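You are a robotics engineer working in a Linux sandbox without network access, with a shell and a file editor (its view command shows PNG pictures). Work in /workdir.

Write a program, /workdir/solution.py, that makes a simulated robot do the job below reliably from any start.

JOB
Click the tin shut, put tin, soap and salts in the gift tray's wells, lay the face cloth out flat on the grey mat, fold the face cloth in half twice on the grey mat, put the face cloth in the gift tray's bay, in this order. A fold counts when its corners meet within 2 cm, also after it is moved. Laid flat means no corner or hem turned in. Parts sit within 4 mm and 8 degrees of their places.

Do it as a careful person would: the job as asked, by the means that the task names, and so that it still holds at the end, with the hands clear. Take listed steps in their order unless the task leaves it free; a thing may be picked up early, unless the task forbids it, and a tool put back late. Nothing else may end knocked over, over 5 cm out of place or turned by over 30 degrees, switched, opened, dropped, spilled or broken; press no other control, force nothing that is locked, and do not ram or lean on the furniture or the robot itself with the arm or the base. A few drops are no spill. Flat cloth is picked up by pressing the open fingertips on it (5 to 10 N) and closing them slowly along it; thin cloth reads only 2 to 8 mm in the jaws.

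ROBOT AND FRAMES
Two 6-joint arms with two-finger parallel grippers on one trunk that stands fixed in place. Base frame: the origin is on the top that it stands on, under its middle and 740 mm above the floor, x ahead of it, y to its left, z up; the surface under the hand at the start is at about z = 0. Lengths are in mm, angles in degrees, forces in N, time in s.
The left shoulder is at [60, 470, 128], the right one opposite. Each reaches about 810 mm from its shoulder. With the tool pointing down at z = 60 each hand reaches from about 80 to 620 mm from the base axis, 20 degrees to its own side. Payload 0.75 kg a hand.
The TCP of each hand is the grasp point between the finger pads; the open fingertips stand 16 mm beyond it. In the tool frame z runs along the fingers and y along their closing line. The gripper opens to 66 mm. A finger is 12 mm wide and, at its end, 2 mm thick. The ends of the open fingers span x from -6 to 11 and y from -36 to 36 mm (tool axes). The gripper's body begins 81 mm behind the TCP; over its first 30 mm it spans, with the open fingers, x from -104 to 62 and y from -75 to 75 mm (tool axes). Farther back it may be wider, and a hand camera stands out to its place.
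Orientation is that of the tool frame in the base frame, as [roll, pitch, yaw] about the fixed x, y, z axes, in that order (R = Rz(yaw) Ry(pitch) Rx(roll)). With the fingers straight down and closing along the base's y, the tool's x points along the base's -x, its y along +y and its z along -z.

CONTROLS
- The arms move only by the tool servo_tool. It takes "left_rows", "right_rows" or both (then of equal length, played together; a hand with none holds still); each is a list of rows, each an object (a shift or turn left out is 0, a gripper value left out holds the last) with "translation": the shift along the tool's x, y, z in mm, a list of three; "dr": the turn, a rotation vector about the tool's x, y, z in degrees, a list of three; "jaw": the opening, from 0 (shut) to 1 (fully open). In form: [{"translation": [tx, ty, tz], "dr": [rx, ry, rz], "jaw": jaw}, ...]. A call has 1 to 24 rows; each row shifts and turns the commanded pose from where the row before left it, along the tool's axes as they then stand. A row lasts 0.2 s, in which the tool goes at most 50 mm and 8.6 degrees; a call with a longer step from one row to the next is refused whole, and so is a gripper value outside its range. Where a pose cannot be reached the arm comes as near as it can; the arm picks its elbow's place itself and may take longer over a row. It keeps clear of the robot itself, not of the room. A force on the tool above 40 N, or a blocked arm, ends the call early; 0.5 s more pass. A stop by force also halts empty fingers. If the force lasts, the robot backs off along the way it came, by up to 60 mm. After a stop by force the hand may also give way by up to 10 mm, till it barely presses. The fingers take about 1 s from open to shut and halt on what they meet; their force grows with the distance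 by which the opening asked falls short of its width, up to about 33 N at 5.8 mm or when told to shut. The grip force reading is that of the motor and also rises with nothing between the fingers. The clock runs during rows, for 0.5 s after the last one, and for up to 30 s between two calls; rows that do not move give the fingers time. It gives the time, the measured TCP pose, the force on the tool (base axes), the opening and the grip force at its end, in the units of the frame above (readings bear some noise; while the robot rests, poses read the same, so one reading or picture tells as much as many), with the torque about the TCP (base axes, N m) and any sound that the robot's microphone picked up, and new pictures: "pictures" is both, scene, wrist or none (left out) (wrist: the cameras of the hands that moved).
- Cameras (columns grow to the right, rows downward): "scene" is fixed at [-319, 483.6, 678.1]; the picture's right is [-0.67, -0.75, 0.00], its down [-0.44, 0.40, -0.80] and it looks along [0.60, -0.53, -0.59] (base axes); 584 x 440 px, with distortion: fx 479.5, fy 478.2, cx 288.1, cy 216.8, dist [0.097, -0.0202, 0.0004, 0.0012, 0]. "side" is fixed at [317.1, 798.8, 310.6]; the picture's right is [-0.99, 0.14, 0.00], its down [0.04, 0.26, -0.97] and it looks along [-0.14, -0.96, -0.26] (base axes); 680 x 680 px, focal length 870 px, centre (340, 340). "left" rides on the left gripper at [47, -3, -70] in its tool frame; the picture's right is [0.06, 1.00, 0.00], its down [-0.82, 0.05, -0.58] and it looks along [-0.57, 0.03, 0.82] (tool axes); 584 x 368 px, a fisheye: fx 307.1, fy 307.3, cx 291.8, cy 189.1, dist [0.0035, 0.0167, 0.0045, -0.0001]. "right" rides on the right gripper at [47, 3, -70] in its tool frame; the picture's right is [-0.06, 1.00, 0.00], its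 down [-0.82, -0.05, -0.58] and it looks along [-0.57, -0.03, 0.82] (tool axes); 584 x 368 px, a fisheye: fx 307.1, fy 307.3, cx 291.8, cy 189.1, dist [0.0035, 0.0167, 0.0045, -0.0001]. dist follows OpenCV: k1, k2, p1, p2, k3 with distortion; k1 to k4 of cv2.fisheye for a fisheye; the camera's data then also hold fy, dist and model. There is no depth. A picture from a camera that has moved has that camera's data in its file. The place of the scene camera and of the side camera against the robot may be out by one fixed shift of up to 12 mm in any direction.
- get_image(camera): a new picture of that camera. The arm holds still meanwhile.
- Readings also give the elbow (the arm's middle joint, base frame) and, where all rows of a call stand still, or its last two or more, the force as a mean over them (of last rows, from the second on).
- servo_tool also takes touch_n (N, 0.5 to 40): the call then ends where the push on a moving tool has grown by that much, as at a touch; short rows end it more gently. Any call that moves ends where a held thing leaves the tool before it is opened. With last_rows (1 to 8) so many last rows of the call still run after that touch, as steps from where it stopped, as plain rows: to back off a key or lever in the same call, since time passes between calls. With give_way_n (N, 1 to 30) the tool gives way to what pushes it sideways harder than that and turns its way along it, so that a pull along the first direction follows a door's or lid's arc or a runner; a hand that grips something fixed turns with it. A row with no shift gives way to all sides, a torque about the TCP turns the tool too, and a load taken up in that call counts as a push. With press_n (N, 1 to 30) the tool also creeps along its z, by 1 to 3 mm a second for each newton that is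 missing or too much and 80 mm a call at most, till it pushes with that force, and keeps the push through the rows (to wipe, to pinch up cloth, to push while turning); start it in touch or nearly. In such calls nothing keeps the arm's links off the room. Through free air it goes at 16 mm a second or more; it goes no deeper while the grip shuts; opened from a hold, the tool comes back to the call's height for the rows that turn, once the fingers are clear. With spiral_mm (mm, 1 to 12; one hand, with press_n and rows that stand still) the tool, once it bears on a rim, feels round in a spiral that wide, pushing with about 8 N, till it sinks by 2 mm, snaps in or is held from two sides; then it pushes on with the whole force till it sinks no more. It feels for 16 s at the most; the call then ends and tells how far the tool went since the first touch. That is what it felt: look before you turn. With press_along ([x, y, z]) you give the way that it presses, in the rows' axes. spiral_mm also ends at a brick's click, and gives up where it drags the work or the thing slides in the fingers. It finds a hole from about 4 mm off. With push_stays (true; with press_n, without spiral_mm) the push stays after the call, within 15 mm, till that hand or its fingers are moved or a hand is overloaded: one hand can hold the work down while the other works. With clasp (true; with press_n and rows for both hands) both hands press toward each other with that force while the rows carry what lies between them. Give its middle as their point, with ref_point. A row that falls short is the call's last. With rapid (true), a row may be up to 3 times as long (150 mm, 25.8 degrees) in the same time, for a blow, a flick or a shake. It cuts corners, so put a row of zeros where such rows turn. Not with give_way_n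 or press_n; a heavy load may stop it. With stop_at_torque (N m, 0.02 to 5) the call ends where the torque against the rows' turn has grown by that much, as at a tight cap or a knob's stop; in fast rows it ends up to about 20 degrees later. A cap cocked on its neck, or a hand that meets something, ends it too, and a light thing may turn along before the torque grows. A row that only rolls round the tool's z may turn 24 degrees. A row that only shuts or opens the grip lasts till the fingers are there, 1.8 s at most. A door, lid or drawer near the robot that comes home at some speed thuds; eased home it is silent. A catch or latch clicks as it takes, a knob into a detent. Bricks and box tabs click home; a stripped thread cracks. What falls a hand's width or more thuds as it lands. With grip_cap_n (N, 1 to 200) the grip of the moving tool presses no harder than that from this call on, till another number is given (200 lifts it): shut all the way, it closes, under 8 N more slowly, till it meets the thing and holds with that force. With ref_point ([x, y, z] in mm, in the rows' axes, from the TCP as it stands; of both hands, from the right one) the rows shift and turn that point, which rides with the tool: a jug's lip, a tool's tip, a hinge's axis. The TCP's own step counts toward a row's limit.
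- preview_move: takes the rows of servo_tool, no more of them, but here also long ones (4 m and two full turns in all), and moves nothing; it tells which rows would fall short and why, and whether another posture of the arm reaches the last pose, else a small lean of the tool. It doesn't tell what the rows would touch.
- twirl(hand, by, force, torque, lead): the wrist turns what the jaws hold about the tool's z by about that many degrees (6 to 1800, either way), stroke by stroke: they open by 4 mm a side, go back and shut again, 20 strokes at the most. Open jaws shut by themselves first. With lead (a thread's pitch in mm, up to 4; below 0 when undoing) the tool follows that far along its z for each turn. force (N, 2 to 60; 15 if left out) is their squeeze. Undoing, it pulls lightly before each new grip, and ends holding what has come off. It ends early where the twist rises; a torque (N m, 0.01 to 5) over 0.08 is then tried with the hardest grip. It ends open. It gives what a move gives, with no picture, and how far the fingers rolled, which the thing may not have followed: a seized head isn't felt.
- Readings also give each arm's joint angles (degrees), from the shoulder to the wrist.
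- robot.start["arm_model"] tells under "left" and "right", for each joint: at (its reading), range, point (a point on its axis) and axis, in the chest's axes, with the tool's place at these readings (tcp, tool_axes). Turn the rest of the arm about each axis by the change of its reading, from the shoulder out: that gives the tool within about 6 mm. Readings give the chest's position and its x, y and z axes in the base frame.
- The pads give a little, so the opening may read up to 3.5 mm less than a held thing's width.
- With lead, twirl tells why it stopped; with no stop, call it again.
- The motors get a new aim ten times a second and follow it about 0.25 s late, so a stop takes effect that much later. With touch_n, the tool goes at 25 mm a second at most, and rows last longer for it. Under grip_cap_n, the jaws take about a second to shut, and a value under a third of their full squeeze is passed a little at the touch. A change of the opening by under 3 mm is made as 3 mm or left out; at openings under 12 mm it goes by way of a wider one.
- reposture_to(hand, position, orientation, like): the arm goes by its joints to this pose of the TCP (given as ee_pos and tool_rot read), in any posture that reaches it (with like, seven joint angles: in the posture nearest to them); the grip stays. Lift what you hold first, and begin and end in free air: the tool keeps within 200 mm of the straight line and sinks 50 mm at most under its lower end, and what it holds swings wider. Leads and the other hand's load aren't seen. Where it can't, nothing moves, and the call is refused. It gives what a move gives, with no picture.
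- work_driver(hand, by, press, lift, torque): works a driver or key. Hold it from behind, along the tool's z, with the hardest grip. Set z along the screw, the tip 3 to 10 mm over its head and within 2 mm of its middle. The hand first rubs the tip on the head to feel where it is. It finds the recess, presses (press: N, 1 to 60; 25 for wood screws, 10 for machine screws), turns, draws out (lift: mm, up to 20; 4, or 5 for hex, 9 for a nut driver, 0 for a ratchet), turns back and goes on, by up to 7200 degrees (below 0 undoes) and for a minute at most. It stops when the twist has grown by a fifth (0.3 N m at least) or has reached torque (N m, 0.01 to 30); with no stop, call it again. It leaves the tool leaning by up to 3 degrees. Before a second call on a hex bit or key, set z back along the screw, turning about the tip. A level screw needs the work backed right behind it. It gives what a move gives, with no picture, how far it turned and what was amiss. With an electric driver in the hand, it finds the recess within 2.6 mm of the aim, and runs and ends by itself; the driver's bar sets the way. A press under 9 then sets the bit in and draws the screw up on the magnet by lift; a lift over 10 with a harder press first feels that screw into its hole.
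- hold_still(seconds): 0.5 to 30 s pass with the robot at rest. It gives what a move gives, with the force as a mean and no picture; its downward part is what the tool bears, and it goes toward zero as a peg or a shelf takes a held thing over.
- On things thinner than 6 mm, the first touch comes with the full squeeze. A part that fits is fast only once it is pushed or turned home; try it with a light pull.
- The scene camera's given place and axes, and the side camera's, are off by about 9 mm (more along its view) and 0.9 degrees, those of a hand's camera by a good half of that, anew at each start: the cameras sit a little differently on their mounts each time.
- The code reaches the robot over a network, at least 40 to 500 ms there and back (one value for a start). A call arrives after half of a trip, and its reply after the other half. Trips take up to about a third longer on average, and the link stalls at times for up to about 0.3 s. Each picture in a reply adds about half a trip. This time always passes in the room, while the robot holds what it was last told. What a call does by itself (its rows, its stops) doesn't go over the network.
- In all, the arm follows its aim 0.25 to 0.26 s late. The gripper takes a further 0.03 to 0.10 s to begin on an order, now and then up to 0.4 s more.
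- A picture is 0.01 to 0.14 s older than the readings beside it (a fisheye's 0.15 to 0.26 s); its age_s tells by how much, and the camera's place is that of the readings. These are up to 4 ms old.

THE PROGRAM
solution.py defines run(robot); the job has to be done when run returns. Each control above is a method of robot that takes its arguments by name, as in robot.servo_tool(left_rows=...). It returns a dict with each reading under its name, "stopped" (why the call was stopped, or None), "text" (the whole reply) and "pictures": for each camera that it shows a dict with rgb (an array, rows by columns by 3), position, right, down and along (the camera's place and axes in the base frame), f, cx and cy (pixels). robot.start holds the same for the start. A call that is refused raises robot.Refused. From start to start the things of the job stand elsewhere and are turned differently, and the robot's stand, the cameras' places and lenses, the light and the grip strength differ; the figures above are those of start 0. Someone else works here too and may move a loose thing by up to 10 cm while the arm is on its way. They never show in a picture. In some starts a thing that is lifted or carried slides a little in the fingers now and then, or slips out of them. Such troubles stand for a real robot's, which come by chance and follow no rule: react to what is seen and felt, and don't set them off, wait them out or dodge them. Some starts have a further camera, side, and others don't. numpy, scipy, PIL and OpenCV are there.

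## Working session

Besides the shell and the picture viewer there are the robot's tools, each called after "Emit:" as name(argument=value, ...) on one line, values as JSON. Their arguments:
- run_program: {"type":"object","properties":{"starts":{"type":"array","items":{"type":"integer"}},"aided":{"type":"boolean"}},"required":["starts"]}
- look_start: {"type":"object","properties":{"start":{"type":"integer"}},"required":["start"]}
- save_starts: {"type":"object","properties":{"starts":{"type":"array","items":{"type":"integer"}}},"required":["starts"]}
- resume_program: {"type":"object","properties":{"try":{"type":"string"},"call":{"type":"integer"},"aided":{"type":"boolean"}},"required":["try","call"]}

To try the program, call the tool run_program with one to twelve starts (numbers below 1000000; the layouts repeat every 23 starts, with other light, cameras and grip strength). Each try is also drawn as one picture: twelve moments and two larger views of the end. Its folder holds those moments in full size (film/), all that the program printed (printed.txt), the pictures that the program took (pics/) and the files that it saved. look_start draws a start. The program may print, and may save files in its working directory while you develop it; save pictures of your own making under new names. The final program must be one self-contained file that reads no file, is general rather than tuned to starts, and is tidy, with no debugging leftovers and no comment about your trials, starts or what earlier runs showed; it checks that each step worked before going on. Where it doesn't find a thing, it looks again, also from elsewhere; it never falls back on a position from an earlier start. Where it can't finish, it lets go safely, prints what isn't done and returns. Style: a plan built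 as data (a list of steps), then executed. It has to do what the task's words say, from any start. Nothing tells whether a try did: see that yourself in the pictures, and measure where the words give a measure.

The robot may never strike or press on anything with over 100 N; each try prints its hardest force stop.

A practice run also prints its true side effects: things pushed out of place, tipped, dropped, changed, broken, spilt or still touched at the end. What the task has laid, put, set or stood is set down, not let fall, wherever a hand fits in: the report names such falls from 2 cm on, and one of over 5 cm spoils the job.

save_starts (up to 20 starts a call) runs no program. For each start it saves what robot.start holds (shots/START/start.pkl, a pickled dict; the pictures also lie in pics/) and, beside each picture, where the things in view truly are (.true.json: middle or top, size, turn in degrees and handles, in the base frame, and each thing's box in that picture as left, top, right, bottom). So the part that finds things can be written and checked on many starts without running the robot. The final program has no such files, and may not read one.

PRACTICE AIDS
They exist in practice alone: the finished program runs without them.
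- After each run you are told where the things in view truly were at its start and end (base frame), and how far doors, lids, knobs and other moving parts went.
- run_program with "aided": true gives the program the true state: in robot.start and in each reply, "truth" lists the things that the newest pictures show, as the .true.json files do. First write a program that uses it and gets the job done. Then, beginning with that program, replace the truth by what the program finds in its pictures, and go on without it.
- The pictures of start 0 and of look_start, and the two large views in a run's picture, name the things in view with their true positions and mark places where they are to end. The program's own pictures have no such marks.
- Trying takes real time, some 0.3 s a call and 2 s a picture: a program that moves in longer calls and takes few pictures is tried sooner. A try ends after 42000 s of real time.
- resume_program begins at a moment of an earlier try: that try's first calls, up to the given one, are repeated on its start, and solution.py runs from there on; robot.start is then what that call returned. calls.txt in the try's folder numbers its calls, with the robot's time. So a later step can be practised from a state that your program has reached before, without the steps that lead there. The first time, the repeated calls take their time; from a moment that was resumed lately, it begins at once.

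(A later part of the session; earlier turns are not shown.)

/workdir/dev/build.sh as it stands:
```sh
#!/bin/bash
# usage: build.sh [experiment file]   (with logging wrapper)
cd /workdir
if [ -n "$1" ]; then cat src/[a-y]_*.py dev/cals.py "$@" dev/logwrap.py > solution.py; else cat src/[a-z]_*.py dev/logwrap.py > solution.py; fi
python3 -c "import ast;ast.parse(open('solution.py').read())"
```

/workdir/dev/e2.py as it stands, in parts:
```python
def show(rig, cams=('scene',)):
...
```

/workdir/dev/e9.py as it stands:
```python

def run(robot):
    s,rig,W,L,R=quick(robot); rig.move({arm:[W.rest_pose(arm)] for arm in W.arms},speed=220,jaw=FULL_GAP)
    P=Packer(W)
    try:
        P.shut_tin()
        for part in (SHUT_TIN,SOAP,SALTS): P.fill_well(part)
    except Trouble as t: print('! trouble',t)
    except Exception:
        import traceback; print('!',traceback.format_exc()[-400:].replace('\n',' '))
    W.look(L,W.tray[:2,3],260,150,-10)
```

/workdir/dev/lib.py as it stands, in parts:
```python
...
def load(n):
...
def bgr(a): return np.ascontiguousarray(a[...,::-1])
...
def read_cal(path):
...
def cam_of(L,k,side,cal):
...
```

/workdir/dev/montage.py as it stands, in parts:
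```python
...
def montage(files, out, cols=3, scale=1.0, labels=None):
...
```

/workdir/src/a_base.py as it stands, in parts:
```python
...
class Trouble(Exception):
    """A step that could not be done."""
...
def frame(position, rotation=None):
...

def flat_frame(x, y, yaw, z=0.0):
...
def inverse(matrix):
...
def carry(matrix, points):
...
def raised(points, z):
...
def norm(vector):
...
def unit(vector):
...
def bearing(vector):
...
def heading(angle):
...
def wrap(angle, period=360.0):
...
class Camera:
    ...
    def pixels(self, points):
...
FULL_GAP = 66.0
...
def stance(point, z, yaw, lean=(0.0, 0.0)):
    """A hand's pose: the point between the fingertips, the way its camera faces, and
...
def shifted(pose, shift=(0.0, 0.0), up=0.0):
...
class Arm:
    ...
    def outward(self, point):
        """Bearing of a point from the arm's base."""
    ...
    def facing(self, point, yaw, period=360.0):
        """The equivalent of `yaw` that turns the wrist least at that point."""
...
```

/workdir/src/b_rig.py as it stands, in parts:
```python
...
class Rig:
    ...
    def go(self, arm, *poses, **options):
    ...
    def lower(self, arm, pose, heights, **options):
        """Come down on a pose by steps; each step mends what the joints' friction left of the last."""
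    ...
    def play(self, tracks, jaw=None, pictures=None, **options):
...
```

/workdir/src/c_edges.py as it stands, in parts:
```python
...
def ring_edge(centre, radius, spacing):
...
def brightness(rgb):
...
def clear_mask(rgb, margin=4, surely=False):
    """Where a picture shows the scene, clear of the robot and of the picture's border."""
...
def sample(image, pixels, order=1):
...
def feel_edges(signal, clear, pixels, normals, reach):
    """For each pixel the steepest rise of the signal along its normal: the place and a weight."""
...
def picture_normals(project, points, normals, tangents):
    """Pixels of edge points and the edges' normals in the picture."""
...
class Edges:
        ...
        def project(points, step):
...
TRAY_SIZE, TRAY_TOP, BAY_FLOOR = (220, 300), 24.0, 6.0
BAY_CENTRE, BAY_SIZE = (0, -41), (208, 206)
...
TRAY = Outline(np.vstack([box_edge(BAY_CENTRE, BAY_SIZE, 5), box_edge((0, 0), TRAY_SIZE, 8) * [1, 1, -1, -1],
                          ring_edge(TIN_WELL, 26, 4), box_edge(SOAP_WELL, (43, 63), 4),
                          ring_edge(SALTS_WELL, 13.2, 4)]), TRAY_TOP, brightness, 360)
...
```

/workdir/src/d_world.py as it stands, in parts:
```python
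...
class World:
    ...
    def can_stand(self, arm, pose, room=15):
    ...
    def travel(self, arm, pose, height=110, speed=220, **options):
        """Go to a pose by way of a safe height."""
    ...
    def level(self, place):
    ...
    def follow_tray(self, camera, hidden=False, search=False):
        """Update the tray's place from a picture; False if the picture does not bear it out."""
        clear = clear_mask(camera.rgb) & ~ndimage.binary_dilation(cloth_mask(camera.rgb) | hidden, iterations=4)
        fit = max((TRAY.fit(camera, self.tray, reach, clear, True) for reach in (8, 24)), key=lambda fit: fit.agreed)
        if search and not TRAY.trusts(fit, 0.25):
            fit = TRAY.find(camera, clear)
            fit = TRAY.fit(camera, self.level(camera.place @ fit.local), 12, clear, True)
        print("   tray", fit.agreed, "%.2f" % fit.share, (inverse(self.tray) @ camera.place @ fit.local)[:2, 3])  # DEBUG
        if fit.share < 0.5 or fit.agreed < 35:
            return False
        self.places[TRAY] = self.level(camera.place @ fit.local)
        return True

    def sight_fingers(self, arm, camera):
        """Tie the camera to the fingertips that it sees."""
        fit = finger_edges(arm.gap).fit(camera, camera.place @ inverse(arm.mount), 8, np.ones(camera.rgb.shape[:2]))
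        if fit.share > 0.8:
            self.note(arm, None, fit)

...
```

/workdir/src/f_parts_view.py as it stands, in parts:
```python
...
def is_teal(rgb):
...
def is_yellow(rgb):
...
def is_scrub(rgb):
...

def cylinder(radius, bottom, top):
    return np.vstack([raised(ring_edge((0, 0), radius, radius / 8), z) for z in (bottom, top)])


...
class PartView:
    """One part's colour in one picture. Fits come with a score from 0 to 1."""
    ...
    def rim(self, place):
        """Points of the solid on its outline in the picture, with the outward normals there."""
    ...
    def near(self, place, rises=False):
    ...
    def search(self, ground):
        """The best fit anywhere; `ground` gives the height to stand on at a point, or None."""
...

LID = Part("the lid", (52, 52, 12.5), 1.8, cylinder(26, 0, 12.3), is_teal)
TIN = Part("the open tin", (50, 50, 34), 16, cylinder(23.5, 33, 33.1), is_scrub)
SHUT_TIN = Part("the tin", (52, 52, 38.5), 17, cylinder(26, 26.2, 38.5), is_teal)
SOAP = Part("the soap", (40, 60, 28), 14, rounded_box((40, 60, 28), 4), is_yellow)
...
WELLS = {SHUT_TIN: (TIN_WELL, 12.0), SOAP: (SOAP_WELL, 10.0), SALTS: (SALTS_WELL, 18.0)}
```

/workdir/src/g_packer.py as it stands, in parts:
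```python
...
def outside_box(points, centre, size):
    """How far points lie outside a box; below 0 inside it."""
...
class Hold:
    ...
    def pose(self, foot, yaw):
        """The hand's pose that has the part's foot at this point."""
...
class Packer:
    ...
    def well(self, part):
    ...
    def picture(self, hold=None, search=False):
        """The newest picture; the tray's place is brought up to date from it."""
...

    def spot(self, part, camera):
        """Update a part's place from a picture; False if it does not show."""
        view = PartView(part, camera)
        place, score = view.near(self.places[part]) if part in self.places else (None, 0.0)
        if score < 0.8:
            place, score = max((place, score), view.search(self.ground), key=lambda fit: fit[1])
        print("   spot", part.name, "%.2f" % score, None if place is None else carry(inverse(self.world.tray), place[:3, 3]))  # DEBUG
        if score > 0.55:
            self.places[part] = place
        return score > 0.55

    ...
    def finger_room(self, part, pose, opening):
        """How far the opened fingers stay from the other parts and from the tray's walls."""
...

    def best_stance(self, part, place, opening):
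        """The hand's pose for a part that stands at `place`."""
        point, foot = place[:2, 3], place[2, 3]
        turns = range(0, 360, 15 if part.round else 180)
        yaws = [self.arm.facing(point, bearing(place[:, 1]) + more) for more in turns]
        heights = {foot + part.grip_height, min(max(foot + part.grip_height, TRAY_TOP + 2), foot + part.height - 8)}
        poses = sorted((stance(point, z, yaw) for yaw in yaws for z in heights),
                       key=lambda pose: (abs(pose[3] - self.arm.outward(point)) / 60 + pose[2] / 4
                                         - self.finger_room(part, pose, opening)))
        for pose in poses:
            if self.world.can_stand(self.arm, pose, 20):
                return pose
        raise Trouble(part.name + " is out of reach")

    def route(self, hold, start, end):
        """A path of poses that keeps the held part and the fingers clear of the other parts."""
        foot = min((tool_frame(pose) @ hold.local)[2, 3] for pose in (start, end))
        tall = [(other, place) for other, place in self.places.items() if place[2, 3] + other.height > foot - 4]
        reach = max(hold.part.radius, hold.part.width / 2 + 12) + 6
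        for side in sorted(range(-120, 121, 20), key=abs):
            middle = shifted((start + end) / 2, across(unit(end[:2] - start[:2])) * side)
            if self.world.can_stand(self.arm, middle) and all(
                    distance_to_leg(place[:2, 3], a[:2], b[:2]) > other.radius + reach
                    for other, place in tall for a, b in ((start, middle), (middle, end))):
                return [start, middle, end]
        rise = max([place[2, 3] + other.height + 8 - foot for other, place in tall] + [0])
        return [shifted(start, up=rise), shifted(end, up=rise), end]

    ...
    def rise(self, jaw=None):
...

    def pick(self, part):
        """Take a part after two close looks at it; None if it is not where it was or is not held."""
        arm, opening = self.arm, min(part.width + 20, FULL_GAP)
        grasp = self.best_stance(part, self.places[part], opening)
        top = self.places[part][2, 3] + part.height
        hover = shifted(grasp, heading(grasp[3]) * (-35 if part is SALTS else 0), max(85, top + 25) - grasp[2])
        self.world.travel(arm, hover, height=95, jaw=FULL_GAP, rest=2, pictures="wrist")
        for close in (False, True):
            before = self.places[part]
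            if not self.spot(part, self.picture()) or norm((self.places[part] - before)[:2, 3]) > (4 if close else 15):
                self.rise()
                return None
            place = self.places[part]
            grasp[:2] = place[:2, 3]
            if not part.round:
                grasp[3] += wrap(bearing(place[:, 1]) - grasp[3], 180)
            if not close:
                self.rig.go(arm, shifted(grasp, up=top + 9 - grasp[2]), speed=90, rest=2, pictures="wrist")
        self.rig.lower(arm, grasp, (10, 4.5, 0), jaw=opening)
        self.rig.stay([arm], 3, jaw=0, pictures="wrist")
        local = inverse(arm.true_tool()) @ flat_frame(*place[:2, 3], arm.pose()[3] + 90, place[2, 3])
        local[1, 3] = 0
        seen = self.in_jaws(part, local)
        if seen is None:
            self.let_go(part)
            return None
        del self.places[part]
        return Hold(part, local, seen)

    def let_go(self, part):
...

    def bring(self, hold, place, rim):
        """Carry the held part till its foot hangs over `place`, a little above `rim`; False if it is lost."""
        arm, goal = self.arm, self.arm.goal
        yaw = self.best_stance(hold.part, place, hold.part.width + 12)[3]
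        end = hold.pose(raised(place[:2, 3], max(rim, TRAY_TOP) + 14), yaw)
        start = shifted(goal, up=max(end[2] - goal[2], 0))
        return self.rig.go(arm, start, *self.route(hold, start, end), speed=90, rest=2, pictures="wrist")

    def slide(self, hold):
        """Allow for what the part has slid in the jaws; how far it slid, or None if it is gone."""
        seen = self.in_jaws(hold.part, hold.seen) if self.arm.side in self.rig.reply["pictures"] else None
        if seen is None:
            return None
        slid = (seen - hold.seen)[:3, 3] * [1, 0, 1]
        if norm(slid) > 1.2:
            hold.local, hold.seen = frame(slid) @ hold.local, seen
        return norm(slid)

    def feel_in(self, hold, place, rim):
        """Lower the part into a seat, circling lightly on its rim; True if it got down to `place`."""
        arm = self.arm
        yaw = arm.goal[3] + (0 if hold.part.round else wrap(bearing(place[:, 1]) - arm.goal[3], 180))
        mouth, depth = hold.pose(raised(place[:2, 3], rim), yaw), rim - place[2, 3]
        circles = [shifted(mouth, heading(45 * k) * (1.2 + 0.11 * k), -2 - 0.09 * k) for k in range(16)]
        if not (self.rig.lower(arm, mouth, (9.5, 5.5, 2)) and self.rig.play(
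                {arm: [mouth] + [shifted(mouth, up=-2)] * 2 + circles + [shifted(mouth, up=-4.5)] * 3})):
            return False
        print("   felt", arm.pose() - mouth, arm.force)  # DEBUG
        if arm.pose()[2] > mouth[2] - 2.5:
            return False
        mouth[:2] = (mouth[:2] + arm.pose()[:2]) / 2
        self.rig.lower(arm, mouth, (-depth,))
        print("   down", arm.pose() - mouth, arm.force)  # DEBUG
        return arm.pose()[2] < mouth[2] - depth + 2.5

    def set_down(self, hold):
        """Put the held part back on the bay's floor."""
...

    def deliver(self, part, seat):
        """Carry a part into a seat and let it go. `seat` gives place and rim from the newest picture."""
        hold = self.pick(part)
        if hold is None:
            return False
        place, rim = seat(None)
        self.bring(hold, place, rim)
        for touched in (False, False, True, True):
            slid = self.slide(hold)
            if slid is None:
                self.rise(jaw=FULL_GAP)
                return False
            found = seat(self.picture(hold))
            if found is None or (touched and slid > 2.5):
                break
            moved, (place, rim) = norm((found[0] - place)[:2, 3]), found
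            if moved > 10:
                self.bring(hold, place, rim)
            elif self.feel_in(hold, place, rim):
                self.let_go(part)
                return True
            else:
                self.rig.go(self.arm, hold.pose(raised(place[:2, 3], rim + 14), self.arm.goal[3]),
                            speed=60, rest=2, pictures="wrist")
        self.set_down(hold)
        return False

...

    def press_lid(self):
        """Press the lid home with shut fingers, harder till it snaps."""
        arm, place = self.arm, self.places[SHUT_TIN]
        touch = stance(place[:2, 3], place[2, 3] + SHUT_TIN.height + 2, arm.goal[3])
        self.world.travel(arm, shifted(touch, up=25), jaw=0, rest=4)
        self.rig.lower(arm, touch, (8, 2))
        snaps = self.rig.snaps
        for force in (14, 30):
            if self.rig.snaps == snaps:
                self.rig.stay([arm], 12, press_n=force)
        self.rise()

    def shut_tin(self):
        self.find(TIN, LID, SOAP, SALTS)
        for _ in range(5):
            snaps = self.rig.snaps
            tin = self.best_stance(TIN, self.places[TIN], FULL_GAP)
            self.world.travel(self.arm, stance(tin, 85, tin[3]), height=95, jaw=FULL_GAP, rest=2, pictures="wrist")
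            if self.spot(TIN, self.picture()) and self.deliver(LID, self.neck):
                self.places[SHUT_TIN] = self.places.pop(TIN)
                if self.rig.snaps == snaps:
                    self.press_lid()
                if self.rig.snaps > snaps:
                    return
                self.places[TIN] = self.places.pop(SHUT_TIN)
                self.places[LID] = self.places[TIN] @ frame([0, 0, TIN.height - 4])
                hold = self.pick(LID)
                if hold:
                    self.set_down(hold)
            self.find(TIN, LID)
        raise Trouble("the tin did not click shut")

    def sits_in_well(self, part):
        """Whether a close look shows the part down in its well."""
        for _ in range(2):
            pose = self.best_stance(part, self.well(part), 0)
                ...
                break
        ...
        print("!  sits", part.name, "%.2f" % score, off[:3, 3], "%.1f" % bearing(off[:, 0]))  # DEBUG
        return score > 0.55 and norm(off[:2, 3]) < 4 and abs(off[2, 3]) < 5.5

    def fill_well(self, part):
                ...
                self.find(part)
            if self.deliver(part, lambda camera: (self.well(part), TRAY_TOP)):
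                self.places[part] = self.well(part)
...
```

```bash
cd /workdir && grep -h 'felt\|down\|neck\|in jaws\|heard\|stopped' runs/010_start4/trace.txt | cut -c1-130 | sed 's/  */ /g' | head -44; grep -h 'felt' runs/010_start[01235]/trace.txt | cut -c8-28 | paste - - - - - ; grep -h tray runs/010_*/trace.txt | grep -v CAL | awk '$3<0.6 || $2<50' | paste - - - -
cat > dev/t19.py <<'E'
exec(open('/workdir/dev/lib.py').read())
ims=[]
for s in (0,3,4):
    p='/workdir/runs/010_start%d'%s; L=load(p); cal=read_cal(p); T=np.array(cal['tray'])
    ks=[k for k,c in enumerate(L) if k and 'left' in (c['out'].get('pictures') or {})]
    for k in ks[2:5]:
        cam=cam_of(L,k,'left',cal); v=PartView(LID,cam); pl,sc=v.near(T@flat_frame(-48,-85,0,6)); p2,_=v.near(pl,True); print(s,k,sc,(inverse(pl)@p2)[:3,3])
        pts,_=v.rim(pl); px=cam.pixels(carry(pl,pts)); u,w=px.mean(0); r=np.ptp(px[:,0])*.62
        M=np.array([[200/r,0,200-u*200/r],[0,200/r,200-w*200/r]]); im=cv2.warpAffine(bgr(cam.rgb),M,(400,400),flags=cv2.INTER_CUBIC); im=(255*(im/255.)**.6).astype(np.uint8)
        for x,y in px@M[:,:2].T+M[:,2]: cv2.circle(im,(int(round(x)),int(round(y))),1,(0,0,255),-1)
        ims.append(im)
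montage(ims[:6],'/workdir/tmp/m1.png',3,1)
E
python3 dev/t19.py
```

```text
 in jaws 0.97 [-1. -0.2 1.2] 50.6
 in jaws 0.98 [-0.1 -0.1 0.3] 50.6
 neck 1045 0.16172248803827752 [-2.5 2. ]
 in jaws 0.98 [-0.1 0. 0.3] 50.6
 in jaws 0.97 [-1. -0.3 1.1] 50.6
 in jaws 0.89 [-2.2 -0.5 2.7] 50.6
 neck 371 0.008086253369272238 [-2. 2.2]
 in jaws 0.91 [ 0.2 0.4 -0.4] 50.6
 in jaws 0.97 [-0.9 -0.3 1. ] 50.6
 in jaws 0.98 [-0.1 0. 0.2] 50.6
 neck 187 0.15508021390374332 [-2.3 1.6]
 in jaws 0.98 [-0.1 0. 0.3] 50.6
 in jaws 0.97 [-0.6 -0.3 0.9] 50.6
 in jaws 0.87 [-2.5 -0.5 2.8] 50.6
 neck 402 0.0024875621890547263 [-2.2 2.3]
 in jaws 0.89 [ 0.2 0.4 -0.3] 50.6
 in jaws 0.97 [-0.5 -0.3 0.9] 50.6
 in jaws 0.98 [-0.1 0. 0.3] 50.6
 neck 34 0.0 [-2.7 2.2]
 felt [ 1.2 -1.1 -3.4 -0.1 0.1 -0.2] [ 4.7 -4.9 -1.4]
 down [-0.2 0.2 -7.6 -0.1 -0. 0.1] [ 0. -1. 3.]
#77 t177.2 w380 L [204.4 257. 62.4] F[-2. 2. 16.] g0.0/23 heard: snap
 in jaws 0.98 [ 0.4 -0.1 2.3] 50.4
 in jaws 0.98 [-0. -0.2 0.2] 50.4
 felt [ 1.3 0.4 -5.2 0.1 0.3 0. ] [ 3.5 -2. -1.1]
 down [ -0.3 1.1 -12.4 0.1 -0.2 0. ] [0.6 1.4 2.3]
 in jaws 0.82 [-2.3 -1.4 6.6] 50.6
 in jaws 0.83 [-0.1 0.4 -0.3] 50.6
 felt [ 1.3 1.8 -2.5 -0.2 0.1 0.2] [ 3.8 -1. 2. ]
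 in jaws 0.82 [-0.2 0.3 -0. ] 50.6
 felt [ 1. 1.5 -2.4 -0.2 -0. 0.1] [ 4.2 -1.7 2.5]
 in jaws 0.98 [ 2.7 1. -2.9] 50.6
 in jaws 0.98 [ 0. 0.2 -0.2] 50.6
 in jaws 0.97 [ 1.1 -0.5 1. ] 49.5
 in jaws 0.99 [-0. -0.4 0.2] 49.5
 felt [ 2.6 -0.2 -3.5 -0.2 0.3 0. ] [ 4.5 -3.6 -3.1]
 down [ 0.6 2.4 -12.4 0.2 0. -0. ] [ 2.7 -0.7 3.4]
 in jaws 0.98 [ 0.1 -0.5 3.7] 50.6
 in jaws 0.80 [-3.1 -1. 3.2] 50.6
 felt [ 1.5 -0. -4.8 0.1 -0.1 -0.1] [ 6.3 -4.7 -1. ]
 down [ 2.3 1.9 -11.8 0.3 -0.1 0. ] [0.4 2.4 3.2]
 in jaws 0.83 [-2.5 -1.1 6.6] 50.6
 in jaws 0.86 [ 0.2 0.1 -0.2] 50.6
 felt [ 2. 1.2 -5. 0.3 -0.1 0.3] [ 5.3 -3.7 -2. ]
 [ 2.  -0.3 -5.4  0.3	 [ 1.2 -2.4 -3.1  0.5	 [-1.5  0.2 -7.4 -0.1	 [-0.5 -0.1 -5.2  0.4	 [ 0.2  0.4 -5.9 -0.2
 [ 0.3 -2.5 -3.2  0.1	 [-0.4 -0.5 -4.7  0.1	 [ 1.3 -0.6 -3.7 -0.1	 [-0.3 -1.1 -4.2  0.2	 [ 1.1 -0.6 -4.1  0.1
 [ 0.1 -0.8 -4.6 -0.1	 [ 0.2 -1.  -3.7 -0.5	 [ 0.1 -0.1 -5.2  0.1	 [-0.   0.6 -8.   0.2	 [-0.4  0.7 -6.  -0. 
 [ 1.2  0.6 -4.1  0.2	 [ 0.9  0.2 -6.4  0. 	 [-0.   0.4 -5.8 -0.1	 [ 1.9  0.3 -5.8  0.1	 [ 0.6 -0.7 -5.5  0.2
 [ 1.1 -0.5 -4.  -0.1	 [ 1.  -0.5 -4.5 -0. 			
   tray 49 0.73 [-0.2 -0.4]	   tray 43 0.70 [ 0.1 -0.2]	   tray 49 0.61 [-0.4 -0.2]	   tray 42 0.60 [0.5 0.3]
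   tray 56 0.19 [-144.7  122. ]	   tray 32 0.86 [-0.4 -0.1]	   tray 59 0.58 [-0.6  0.2]	   tray 60 0.40 [ 0.3 -0.4]
   tray 54 0.47 [-0.1  1. ]	   tray 45 0.79 [-1.4 -0.8]	   tray 56 0.48 [0.3 1.7]	   tray 43 0.78 [-1.5 -0.3]
   tray 65 0.56 [ 0.5 -1.4]	   tray 49 0.47 [-0.4  1.5]	   tray 27 0.45 [0.2 0.8]	   tray 46 0.68 [0.2 0.6]
   tray 96 0.31 [ 12.9 211.5]	   tray 65 0.47 [-1.1 -0.3]	   tray 42 0.43 [-0.7 -0.1]	   tray 42 0.64 [-0.1 -0.4]
   tray 91 0.28 [ 12.9 211.4]	   tray 63 0.46 [-1.  -0.3]	   tray 48 0.46 [-0.8 -0.3]	   tray 42 0.62 [-0.  -0.5]
   tray 91 0.29 [ 13.3 211.7]	   tray 70 0.55 [-1.2 -0.5]	   tray 45 0.47 [0.3 0.2]	   tray 43 0.63 [0.9 0.1]
   tray 88 0.27 [ 13.5 211.5]	   tray 54 0.43 [-0.9 -0.3]	   tray 44 0.45 [-0.8 -0.3]	   tray 42 0.65 [-0.1 -0.6]
   tray 93 0.29 [ 13.7 211.6]	   tray 93 0.39 [ 1.8 -1.6]	   tray 61 0.42 [ 2.4 -2.1]	   tray 93 0.54 [ 0.3 -0.4]
   tray 121 0.51 [ 2.2 -0.7]	   tray 56 0.34 [-0.1 -1.6]	   tray 98 0.55 [-2.1  0.4]	   tray 100 0.43 [ 2.2 -1.3]
   tray 67 0.44 [ 2.4 -2.2]	   tray 61 0.36 [ 1.2 -1.2]	   tray 125 0.54 [ 2.2 -1. ]	   tray 58 0.38 [-0.  -1.2]
   tray 101 0.57 [-2.2  0.7]	   tray 114 0.48 [ 2.1 -0.8]	   tray 59 0.37 [ 2.3 -2.2]	   tray 35 0.42 [-4.1  0.7]
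   tray 70 0.48 [-3.6 -0.2]	   tray 59 0.38 [-5.7  0.4]	   tray 43 0.35 [-6.3 -0.4]	   tray 34 0.42 [-5.9  0.7]
   tray 35 0.41 [-5.8  0.6]	   tray 33 0.41 [-5.8  0.7]	   tray 109 0.56 [ 0.4 -0.6]	   tray 32 0.42 [-6.  2.]
   tray 86 0.54 [-4.7  1.2]	   tray 55 0.37 [-6.8  0.2]	   tray 44 0.36 [-7.1 -0.3]	   tray 33 0.39 [-6.7  0.5]
   tray 77 0.49 [-6.1 -0.2]	   tray 54 0.36 [-6.2  0.1]	   tray 39 0.31 [-7.4 -0. ]	   tray 34 0.41 [-6.4  0.8]
   tray 81 0.56 [-4.2  0.8]	   tray 52 0.53 [-4.9  2. ]	   tray 64 0.53 [1.5 0.6]	   tray 47 0.81 [-0.1  0.5]
   tray 48 0.75 [-0.  -0.3]	   tray 19 0.95 [-1.3  0.1]	   tray 68 0.53 [1.8 2.2]	   tray 43 0.32 [-1.8 -1.6]
0 4 0.9630046948356807 [-2.33 -3.6  -5.32]
0 5 0.9377111180644908 [ 0.28  0.24 -3.14]
0 6 0.9592215010283319 [ 0.71  0.17 -1.24]
3 4 0.9450314862462088 [ 0.23 -0.05 -3.13]
3 5 0.9449860556936822 [-0.03 -0.36 -2.24]
3 9 0.9638667248894179 [ 1.34  0.35 -2.94]
4 4 0.954030306889087 [ 0.93 -0.05 -2.13]
4 5 0.9540258143822987 [ 0.84 -0.23 -1.28]
4 9 0.9625609104575894 [ 0.3  -0.02 -1.22]
```

View /workdir/tmp/m1.png

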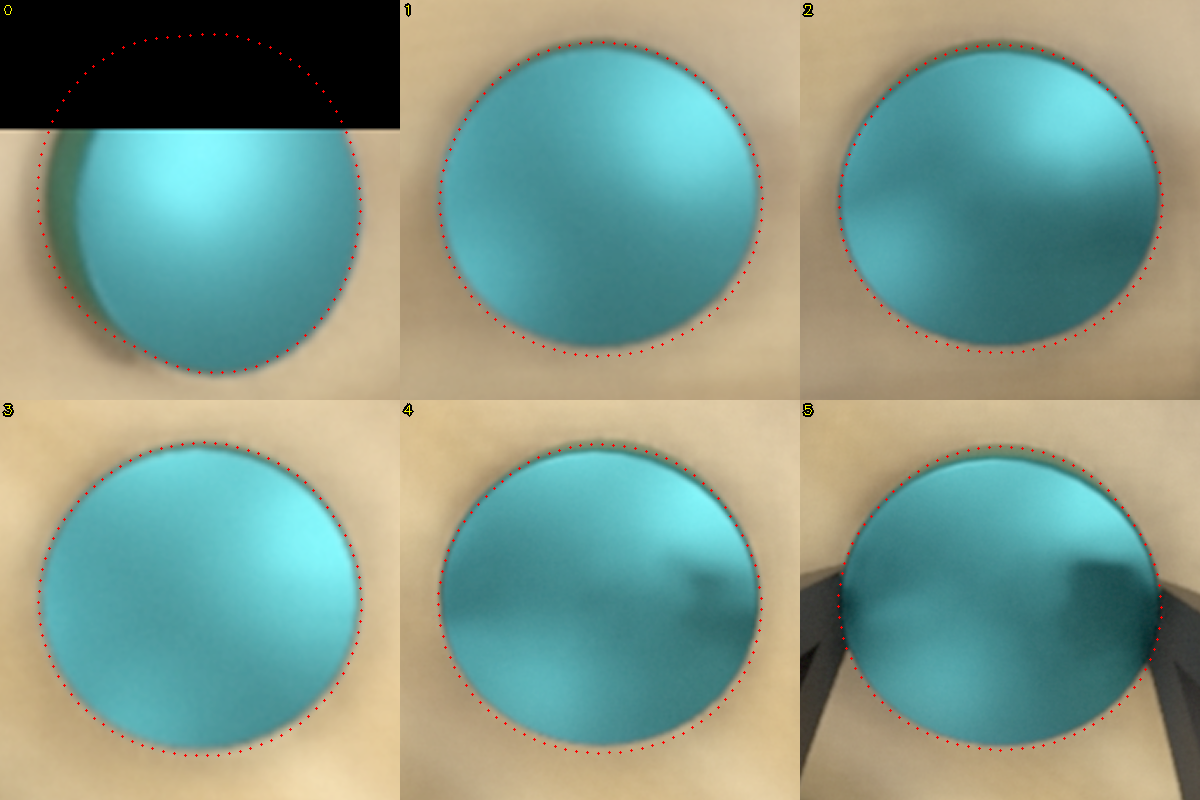

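```bash
cd /workdir && cat > dev/t20.py <<'E'
exec(open('/workdir/dev/lib.py').read())
E=TRAY.edges; res=[[] for _ in E]; seen=np.zeros(len(E)); cams=[]
for s in (0,1,2,3,5):
    p='/workdir/runs/010_start%d'%s; L=load(p); cal=read_cal(p); T=np.array(cal['tray'])
    for k in [k for k,c in enumerate(L[:45]) if k and 'left' in (c['out'].get('pictures') or {})]:
        cam=cam_of(L,k,'left',cal); cams.append((s,k,cam,T,L[k]['out']['left_grasp_force']))
        hid=ndimage.binary_dilation((is_teal(cam.rgb)>.3)|(is_yellow(cam.rgb)>.5)|(is_scrub(cam.rgb)>.5),iterations=6); clear=clear_mask(cam.rgb)&~hid
        fit=TRAY.fit(cam,T,8,clear,True)
        if fit.agreed<60: continue
        pr=lambda q: cam.project(carry(fit.local,q)); px,n=picture_normals(pr,TRAY.points,TRAY.normals,TRAY.tangents)
        f,w=feel_edges(cv2.GaussianBlur(brightness(cam.rgb),(0,0),.7),clear,px,n,4); sc=((pr(TRAY.points+TRAY.normals)-px)*n).sum(1)
        vis=sample(clear.astype(np.uint8),px,0)>0; seen+=vis
        for i in np.flatnonzero((w>.25)&vis&(sc>.8)): res[i].append(((f[i]-px[i])@n[i])/sc[i])
groups={}
for i,e in enumerate(E):
    name='bay' if abs(outside_box(e[:2],BAY_CENTRE,BAY_SIZE))<.1 else 'out' if abs(outside_box(e[:2],(0,0),TRAY_SIZE))<.1 else 'tin' if e[0]<-35 else 'soap' if e[0]<40 else 'salts'
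    groups.setdefault((name,int(round(bearing(e[2:])/90))%4*90),[]).append(i)
for g,ii in sorted(groups.items()):
    r=np.concatenate([res[i] for i in ii]); print(g,len(r),'of',int(seen[ii].sum()),np.percentile(r,[25,50,75]) if len(r) else '')
for rt,rb in ((26,26),(25.4,25.4),(25.3,26),(25.0,25.8),(25.3,24.5)):
    LID.solid=np.vstack([raised(ring_edge((0,0),rt,3),12.3),raised(ring_edge((0,0),rb,3),0)]); out=[]
    for s,k,cam,T,g in cams:
        if k>8 or g>10: continue
        T=cam.place@TRAY.fit(cam,T,8,None,True).local
        v=PartView(LID,cam); n=T@flat_frame(-47.5,-85,0,6); pl,sc=v.near(n)
        if sc>.9:
            p2,_=v.near(pl,True); d=(pl-n)[:2,3]; w=unit((n-cam.place)[:2,3]); out.append([d@w,norm(d),p2[2,3]-pl[2,3]])
    print(rt,rb,len(out),np.mean(out,0),np.std(out,0))
E
python3 dev/t20.py
```

```text
('bay', 0) 462 of 764 [-0.14 -0.01  0.1 ]
('bay', 90) 784 of 1070 [-0.05  0.02  0.13]
('bay', 180) 1163 of 1298 [-0.07  0.01  0.08]
('bay', 270) 673 of 984 [-0.07  0.02  0.12]
('out', 0) 834 of 1035 [-0.18 -0.05  0.07]
('out', 90) 367 of 615 [-0.27 -0.07  0.07]
('out', 180) 326 of 620 [-0.32 -0.1   0.03]
('out', 270) 218 of 404 [-0.48 -0.26 -0.02]
('salts', 0) 44 of 68 [-1.68 -1.05 -0.67]
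('salts', 90) 19 of 60 [-1.64 -1.03 -0.6 ]
('salts', 180) 53 of 81 [-0.47  0.19  0.51]
('salts', 270) 42 of 74 [-0.6  -0.27  0.19]
('soap', 0) 248 of 261 [-0.27 -0.03  0.11]
('soap', 90) 143 of 189 [-0.22  0.01  0.24]
('soap', 180) 339 of 345 [-0.25 -0.1  -0.02]
('soap', 270) 143 of 218 [-0.34 -0.2  -0.1 ]
('tin', 0) 242 of 298 [-1.39 -0.6   0.  ]
('tin', 90) 119 of 164 [-1.24 -0.8  -0.25]
('tin', 180) 166 of 189 [-0.17  0.02  0.47]
('tin', 270) 187 of 234 [0.15 0.52 1.03]
26 26 14 [ 0.81  1.37 -4.11] [1.19 0.64 3.01]
25.4 25.4 18 [ 0.45  0.92 -2.55] [0.85 0.59 3.81]
25.3 26 16 [ 0.74  1.06 -3.18] [0.94 0.72 3.35]
25.0 25.8 18 [ 1.03  1.28 -2.67] [0.86 0.69 3.86]
25.3 24.5 18 [-0.1   0.71 -0.33] [0.65 0.39 2.48]
```

```bash
cd /workdir && python3 - <<'E'
p='src/f_parts_view.py'; s=open(p).read()
s=s.replace('''def cylinder(radius, bottom, top):
    return np.vstack([raised(ring_edge((0, 0), radius, radius / 8), z) for z in (bottom, top)])''','''def cylinder(radius, bottom, top, taper=0.0):
    return np.vstack([raised(ring_edge((0, 0), r, r / 8), z) for r, z in ((radius - taper, bottom), (radius, top))])''')
s=s.replace("cylinder(26, 0, 12.3)","cylinder(25.3, 0, 12.3, 0.8)").replace("cylinder(26, 26.2, 38.5)","cylinder(25.3, 26.2, 38.5, 0.8)")
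open(p,'w').write(s)
p='src/d_world.py'; s=open(p).read()
a=s.index("        fit = max((TRAY.fit(camera, self.tray, reach, clear, True)"); b=s.index("    def sight_fingers(")
s=s[:a]+'''        fits = [TRAY.fit(camera, self.tray, reach, clear, True) for reach in (8, 24)]
        if search and max(fit.share for fit in fits) < 0.5:
            fits += [TRAY.fit(camera, place, 12, clear, True) for place in TRAY.search(camera, clear)]
        for fit in sorted(fits, key=lambda fit: -fit.agreed * fit.share):
            place = self.level(camera.place @ fit.local)
            share, agreed = (0.3, 25) if norm((place - self.tray)[:2, 3]) < 8 else (0.5, 70)
            print("   tray", fit.agreed, "%.2f" % fit.share, (inverse(self.tray) @ place)[:2, 3])  # DEBUG
            if fit.share > share and fit.agreed > agreed:
                self.places[TRAY] = place
                return True
        return False

'''+s[b:]
open(p,'w').write(s)

p='src/g_packer.py'; s=open(p).read()
a=s.index("    def best_stance("); b=s.index("    def route(")
s=s[:a]+'''    def best_stance(self, part, place, opening, goal=None):
        """The hand's pose for a part at `place` that also suits `goal`; a round part is not turned on the way."""
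        goal = place if goal is None else goal
        spin = 0 if part.round else wrap(bearing(goal[:, 1]) - bearing(place[:, 1]), 180)
        over_walls = np.clip(TRAY_TOP + 2 - place[2, 3], part.grip_height, max(part.height - 8, part.grip_height))
        choices = []
        for more in range(0, 360, 15 if part.round else 180):
            yaw = self.arm.facing(place[:2, 3], bearing(place[:, 1]) + more)
            for height in {part.grip_height, over_walls}:
                first, last = (stance(spot[:2, 3], spot[2, 3] + height, yaw + turned)
                               for spot, turned in ((place, 0), (goal, spin)))
                room = min(self.finger_room(part, first, opening), self.finger_room(part, last, part.width + 12))
                choices.append((abs(yaw + spin / 2 - self.arm.outward(first)) / 60 + height / 4 - room, first, last))
        for _, first, last in sorted(choices, key=lambda choice: choice[0]):
            if self.world.can_stand(self.arm, first, 20) and self.world.can_stand(self.arm, last, 20):
                return first
        if goal is place:
            raise Trouble(part.name + " is out of reach")
        return self.best_stance(part, place, opening)

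'''+s[b:]
s=s.replace('''        reach = max(hold.part.radius, hold.part.width / 2 + 12) + 6
''','''        reach = max(hold.part.radius, hold.part.width / 2 + 12) + 5
''')
s=s.replace("    def pick(self, part):","    def pick(self, part, goal=None):").replace("grasp = self.best_stance(part, self.places[part], opening)","grasp = self.best_stance(part, self.places[part], opening, goal)")
a=s.index("    def bring("); b=s.index("    def slide(")
s=s[:a]+'''    def bring(self, hold, place, rim, aside=0.0):
        """Carry the held part over `place`, or `aside` of it, a little above `rim`; False if it is lost."""
        arm, part, now = self.arm, hold.part, self.arm.goal
        yaw = now[3] + (0 if part.round else wrap(bearing(place[:, 1]) - now[3], 180))
        seated = hold.pose(place[:3, 3], yaw)
        if not self.world.can_stand(arm, seated) or self.finger_room(part, seated, part.width + 12) < 0:
            yaw = self.best_stance(part, place, part.width + 12)[3]
        point = place[:2, 3] + heading(yaw) * aside
        tops = [other[2, 3] + key.height - 6 for key, other in self.places.items()
                if aside and norm(other[:2, 3] - point) < key.radius + part.radius + 15]
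        end = hold.pose(raised(point, max(rim, TRAY_TOP, *tops) + 14), yaw)
        start = shifted(now, up=max(end[2] - now[2], 0))
        return self.rig.go(arm, start, *self.route(hold, start, end), speed=90, rest=2, pictures="wrist")

'''+s[b:]
s=s.replace('''        yaw = arm.goal[3] + (0 if hold.part.round else wrap(bearing(place[:, 1]) - arm.goal[3], 180))
        mouth''','''        yaw = arm.goal[3] + (0 if hold.part.round else wrap(bearing(place[:, 1]) - arm.goal[3], 180))
        mouth''')
a=s.index("    def deliver("); b=s.index("    def press_lid(")
s=s[:a]+'''    def seat(self, part):
        """The frame that a part is to get to, and the height of the rim round it."""
        if part is LID:
            tin = self.places[TIN]
            return tin @ frame([0, 0, TIN.height - 6.5]), tin[2, 3] + TIN.height
        return self.well(part), TRAY_TOP

    def deliver(self, part):
        """Carry a part into its seat, which is looked at once more on the way, and let it go."""
        hold = self.pick(part, self.seat(part)[0])
        if hold is None:
            return False
        touched = False
        for _ in range(4):
            place, rim = self.seat(part)
            self.bring(hold, place, rim, 40 if part is LID else 0)
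            slid = self.slide(hold)
            if slid is None:
                self.rise(jaw=FULL_GAP)
                return False
            camera = self.picture(hold, search=True)
            if not (self.spot(TIN, camera, hold) if part is LID else self.tray_seen) or (touched and slid > 2.5):
                break
            if norm((self.seat(part)[0] - place)[:2, 3]) > 10:
                continue
            place, rim = self.seat(part)
            if part is LID and not (self.bring(hold, place, rim) and self.slide(hold) is not None):
                continue
            if self.feel_in(hold, place, rim):
                self.let_go(part)
                return True
            touched = True
        self.set_down(hold)
        return False

    # ------------------------------------------------------------ the steps

'''+s[b:]
s=s.replace('''    def spot(self, part, camera):
        """Update a part's place from a picture; False if it does not show."""
        view = PartView(part, camera)
''','''    def spot(self, part, camera, hold=None):
        """Update a part's place from a picture; False if it does not show."""
        view = PartView(part, camera)
        if hold:
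            view.clear &= ~ndimage.binary_dilation(hold.part.colour(camera.rgb) > 0.3, iterations=3)
''')
s=s.replace('''            tin = self.best_stance(TIN, self.places[TIN], FULL_GAP)
            self.world.travel(self.arm, stance(tin, 85, tin[3]), height=95, jaw=FULL_GAP, rest=2, pictures="wrist")
            if self.spot(TIN, self.picture()) and self.deliver(LID, self.neck):''','''            if self.deliver(LID):''')
s=s.replace("self.deliver(part, lambda camera: (self.well(part), TRAY_TOP))","self.deliver(part)")
s=s.replace("return score > 0.55 and norm(off[:2, 3]) < 4 and abs(off[2, 3]) < 5.5","return score > 0.55 and norm(off[:2, 3]) < 5 and off[2, 3] < 0.65 * WELLS[part][1]")
s=s.replace('''        if not (self.rig.lower(arm, mouth, (9.5, 5.5, 2)) and self.rig.play(
                {arm: [mouth] + [shifted(mouth, up=-2)] * 2 + circles + [shifted(mouth, up=-4.5)] * 3})):''','''        if not (self.rig.lower(arm, mouth, (9.5, 5.5, 2)) and self.rig.play(
                {arm: [mouth] + [shifted(mouth, up=-2)] * 2 + circles + [shifted(mouth, up=-5)] * 3})):''')
s=s.replace("if arm.pose()[2] > mouth[2] - 2.5:","if arm.pose()[2] > mouth[2] - 2.2:")
open(p,'w').write(s)
E
dev/build.sh dev/e9.py
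```

```text
(no output)
```

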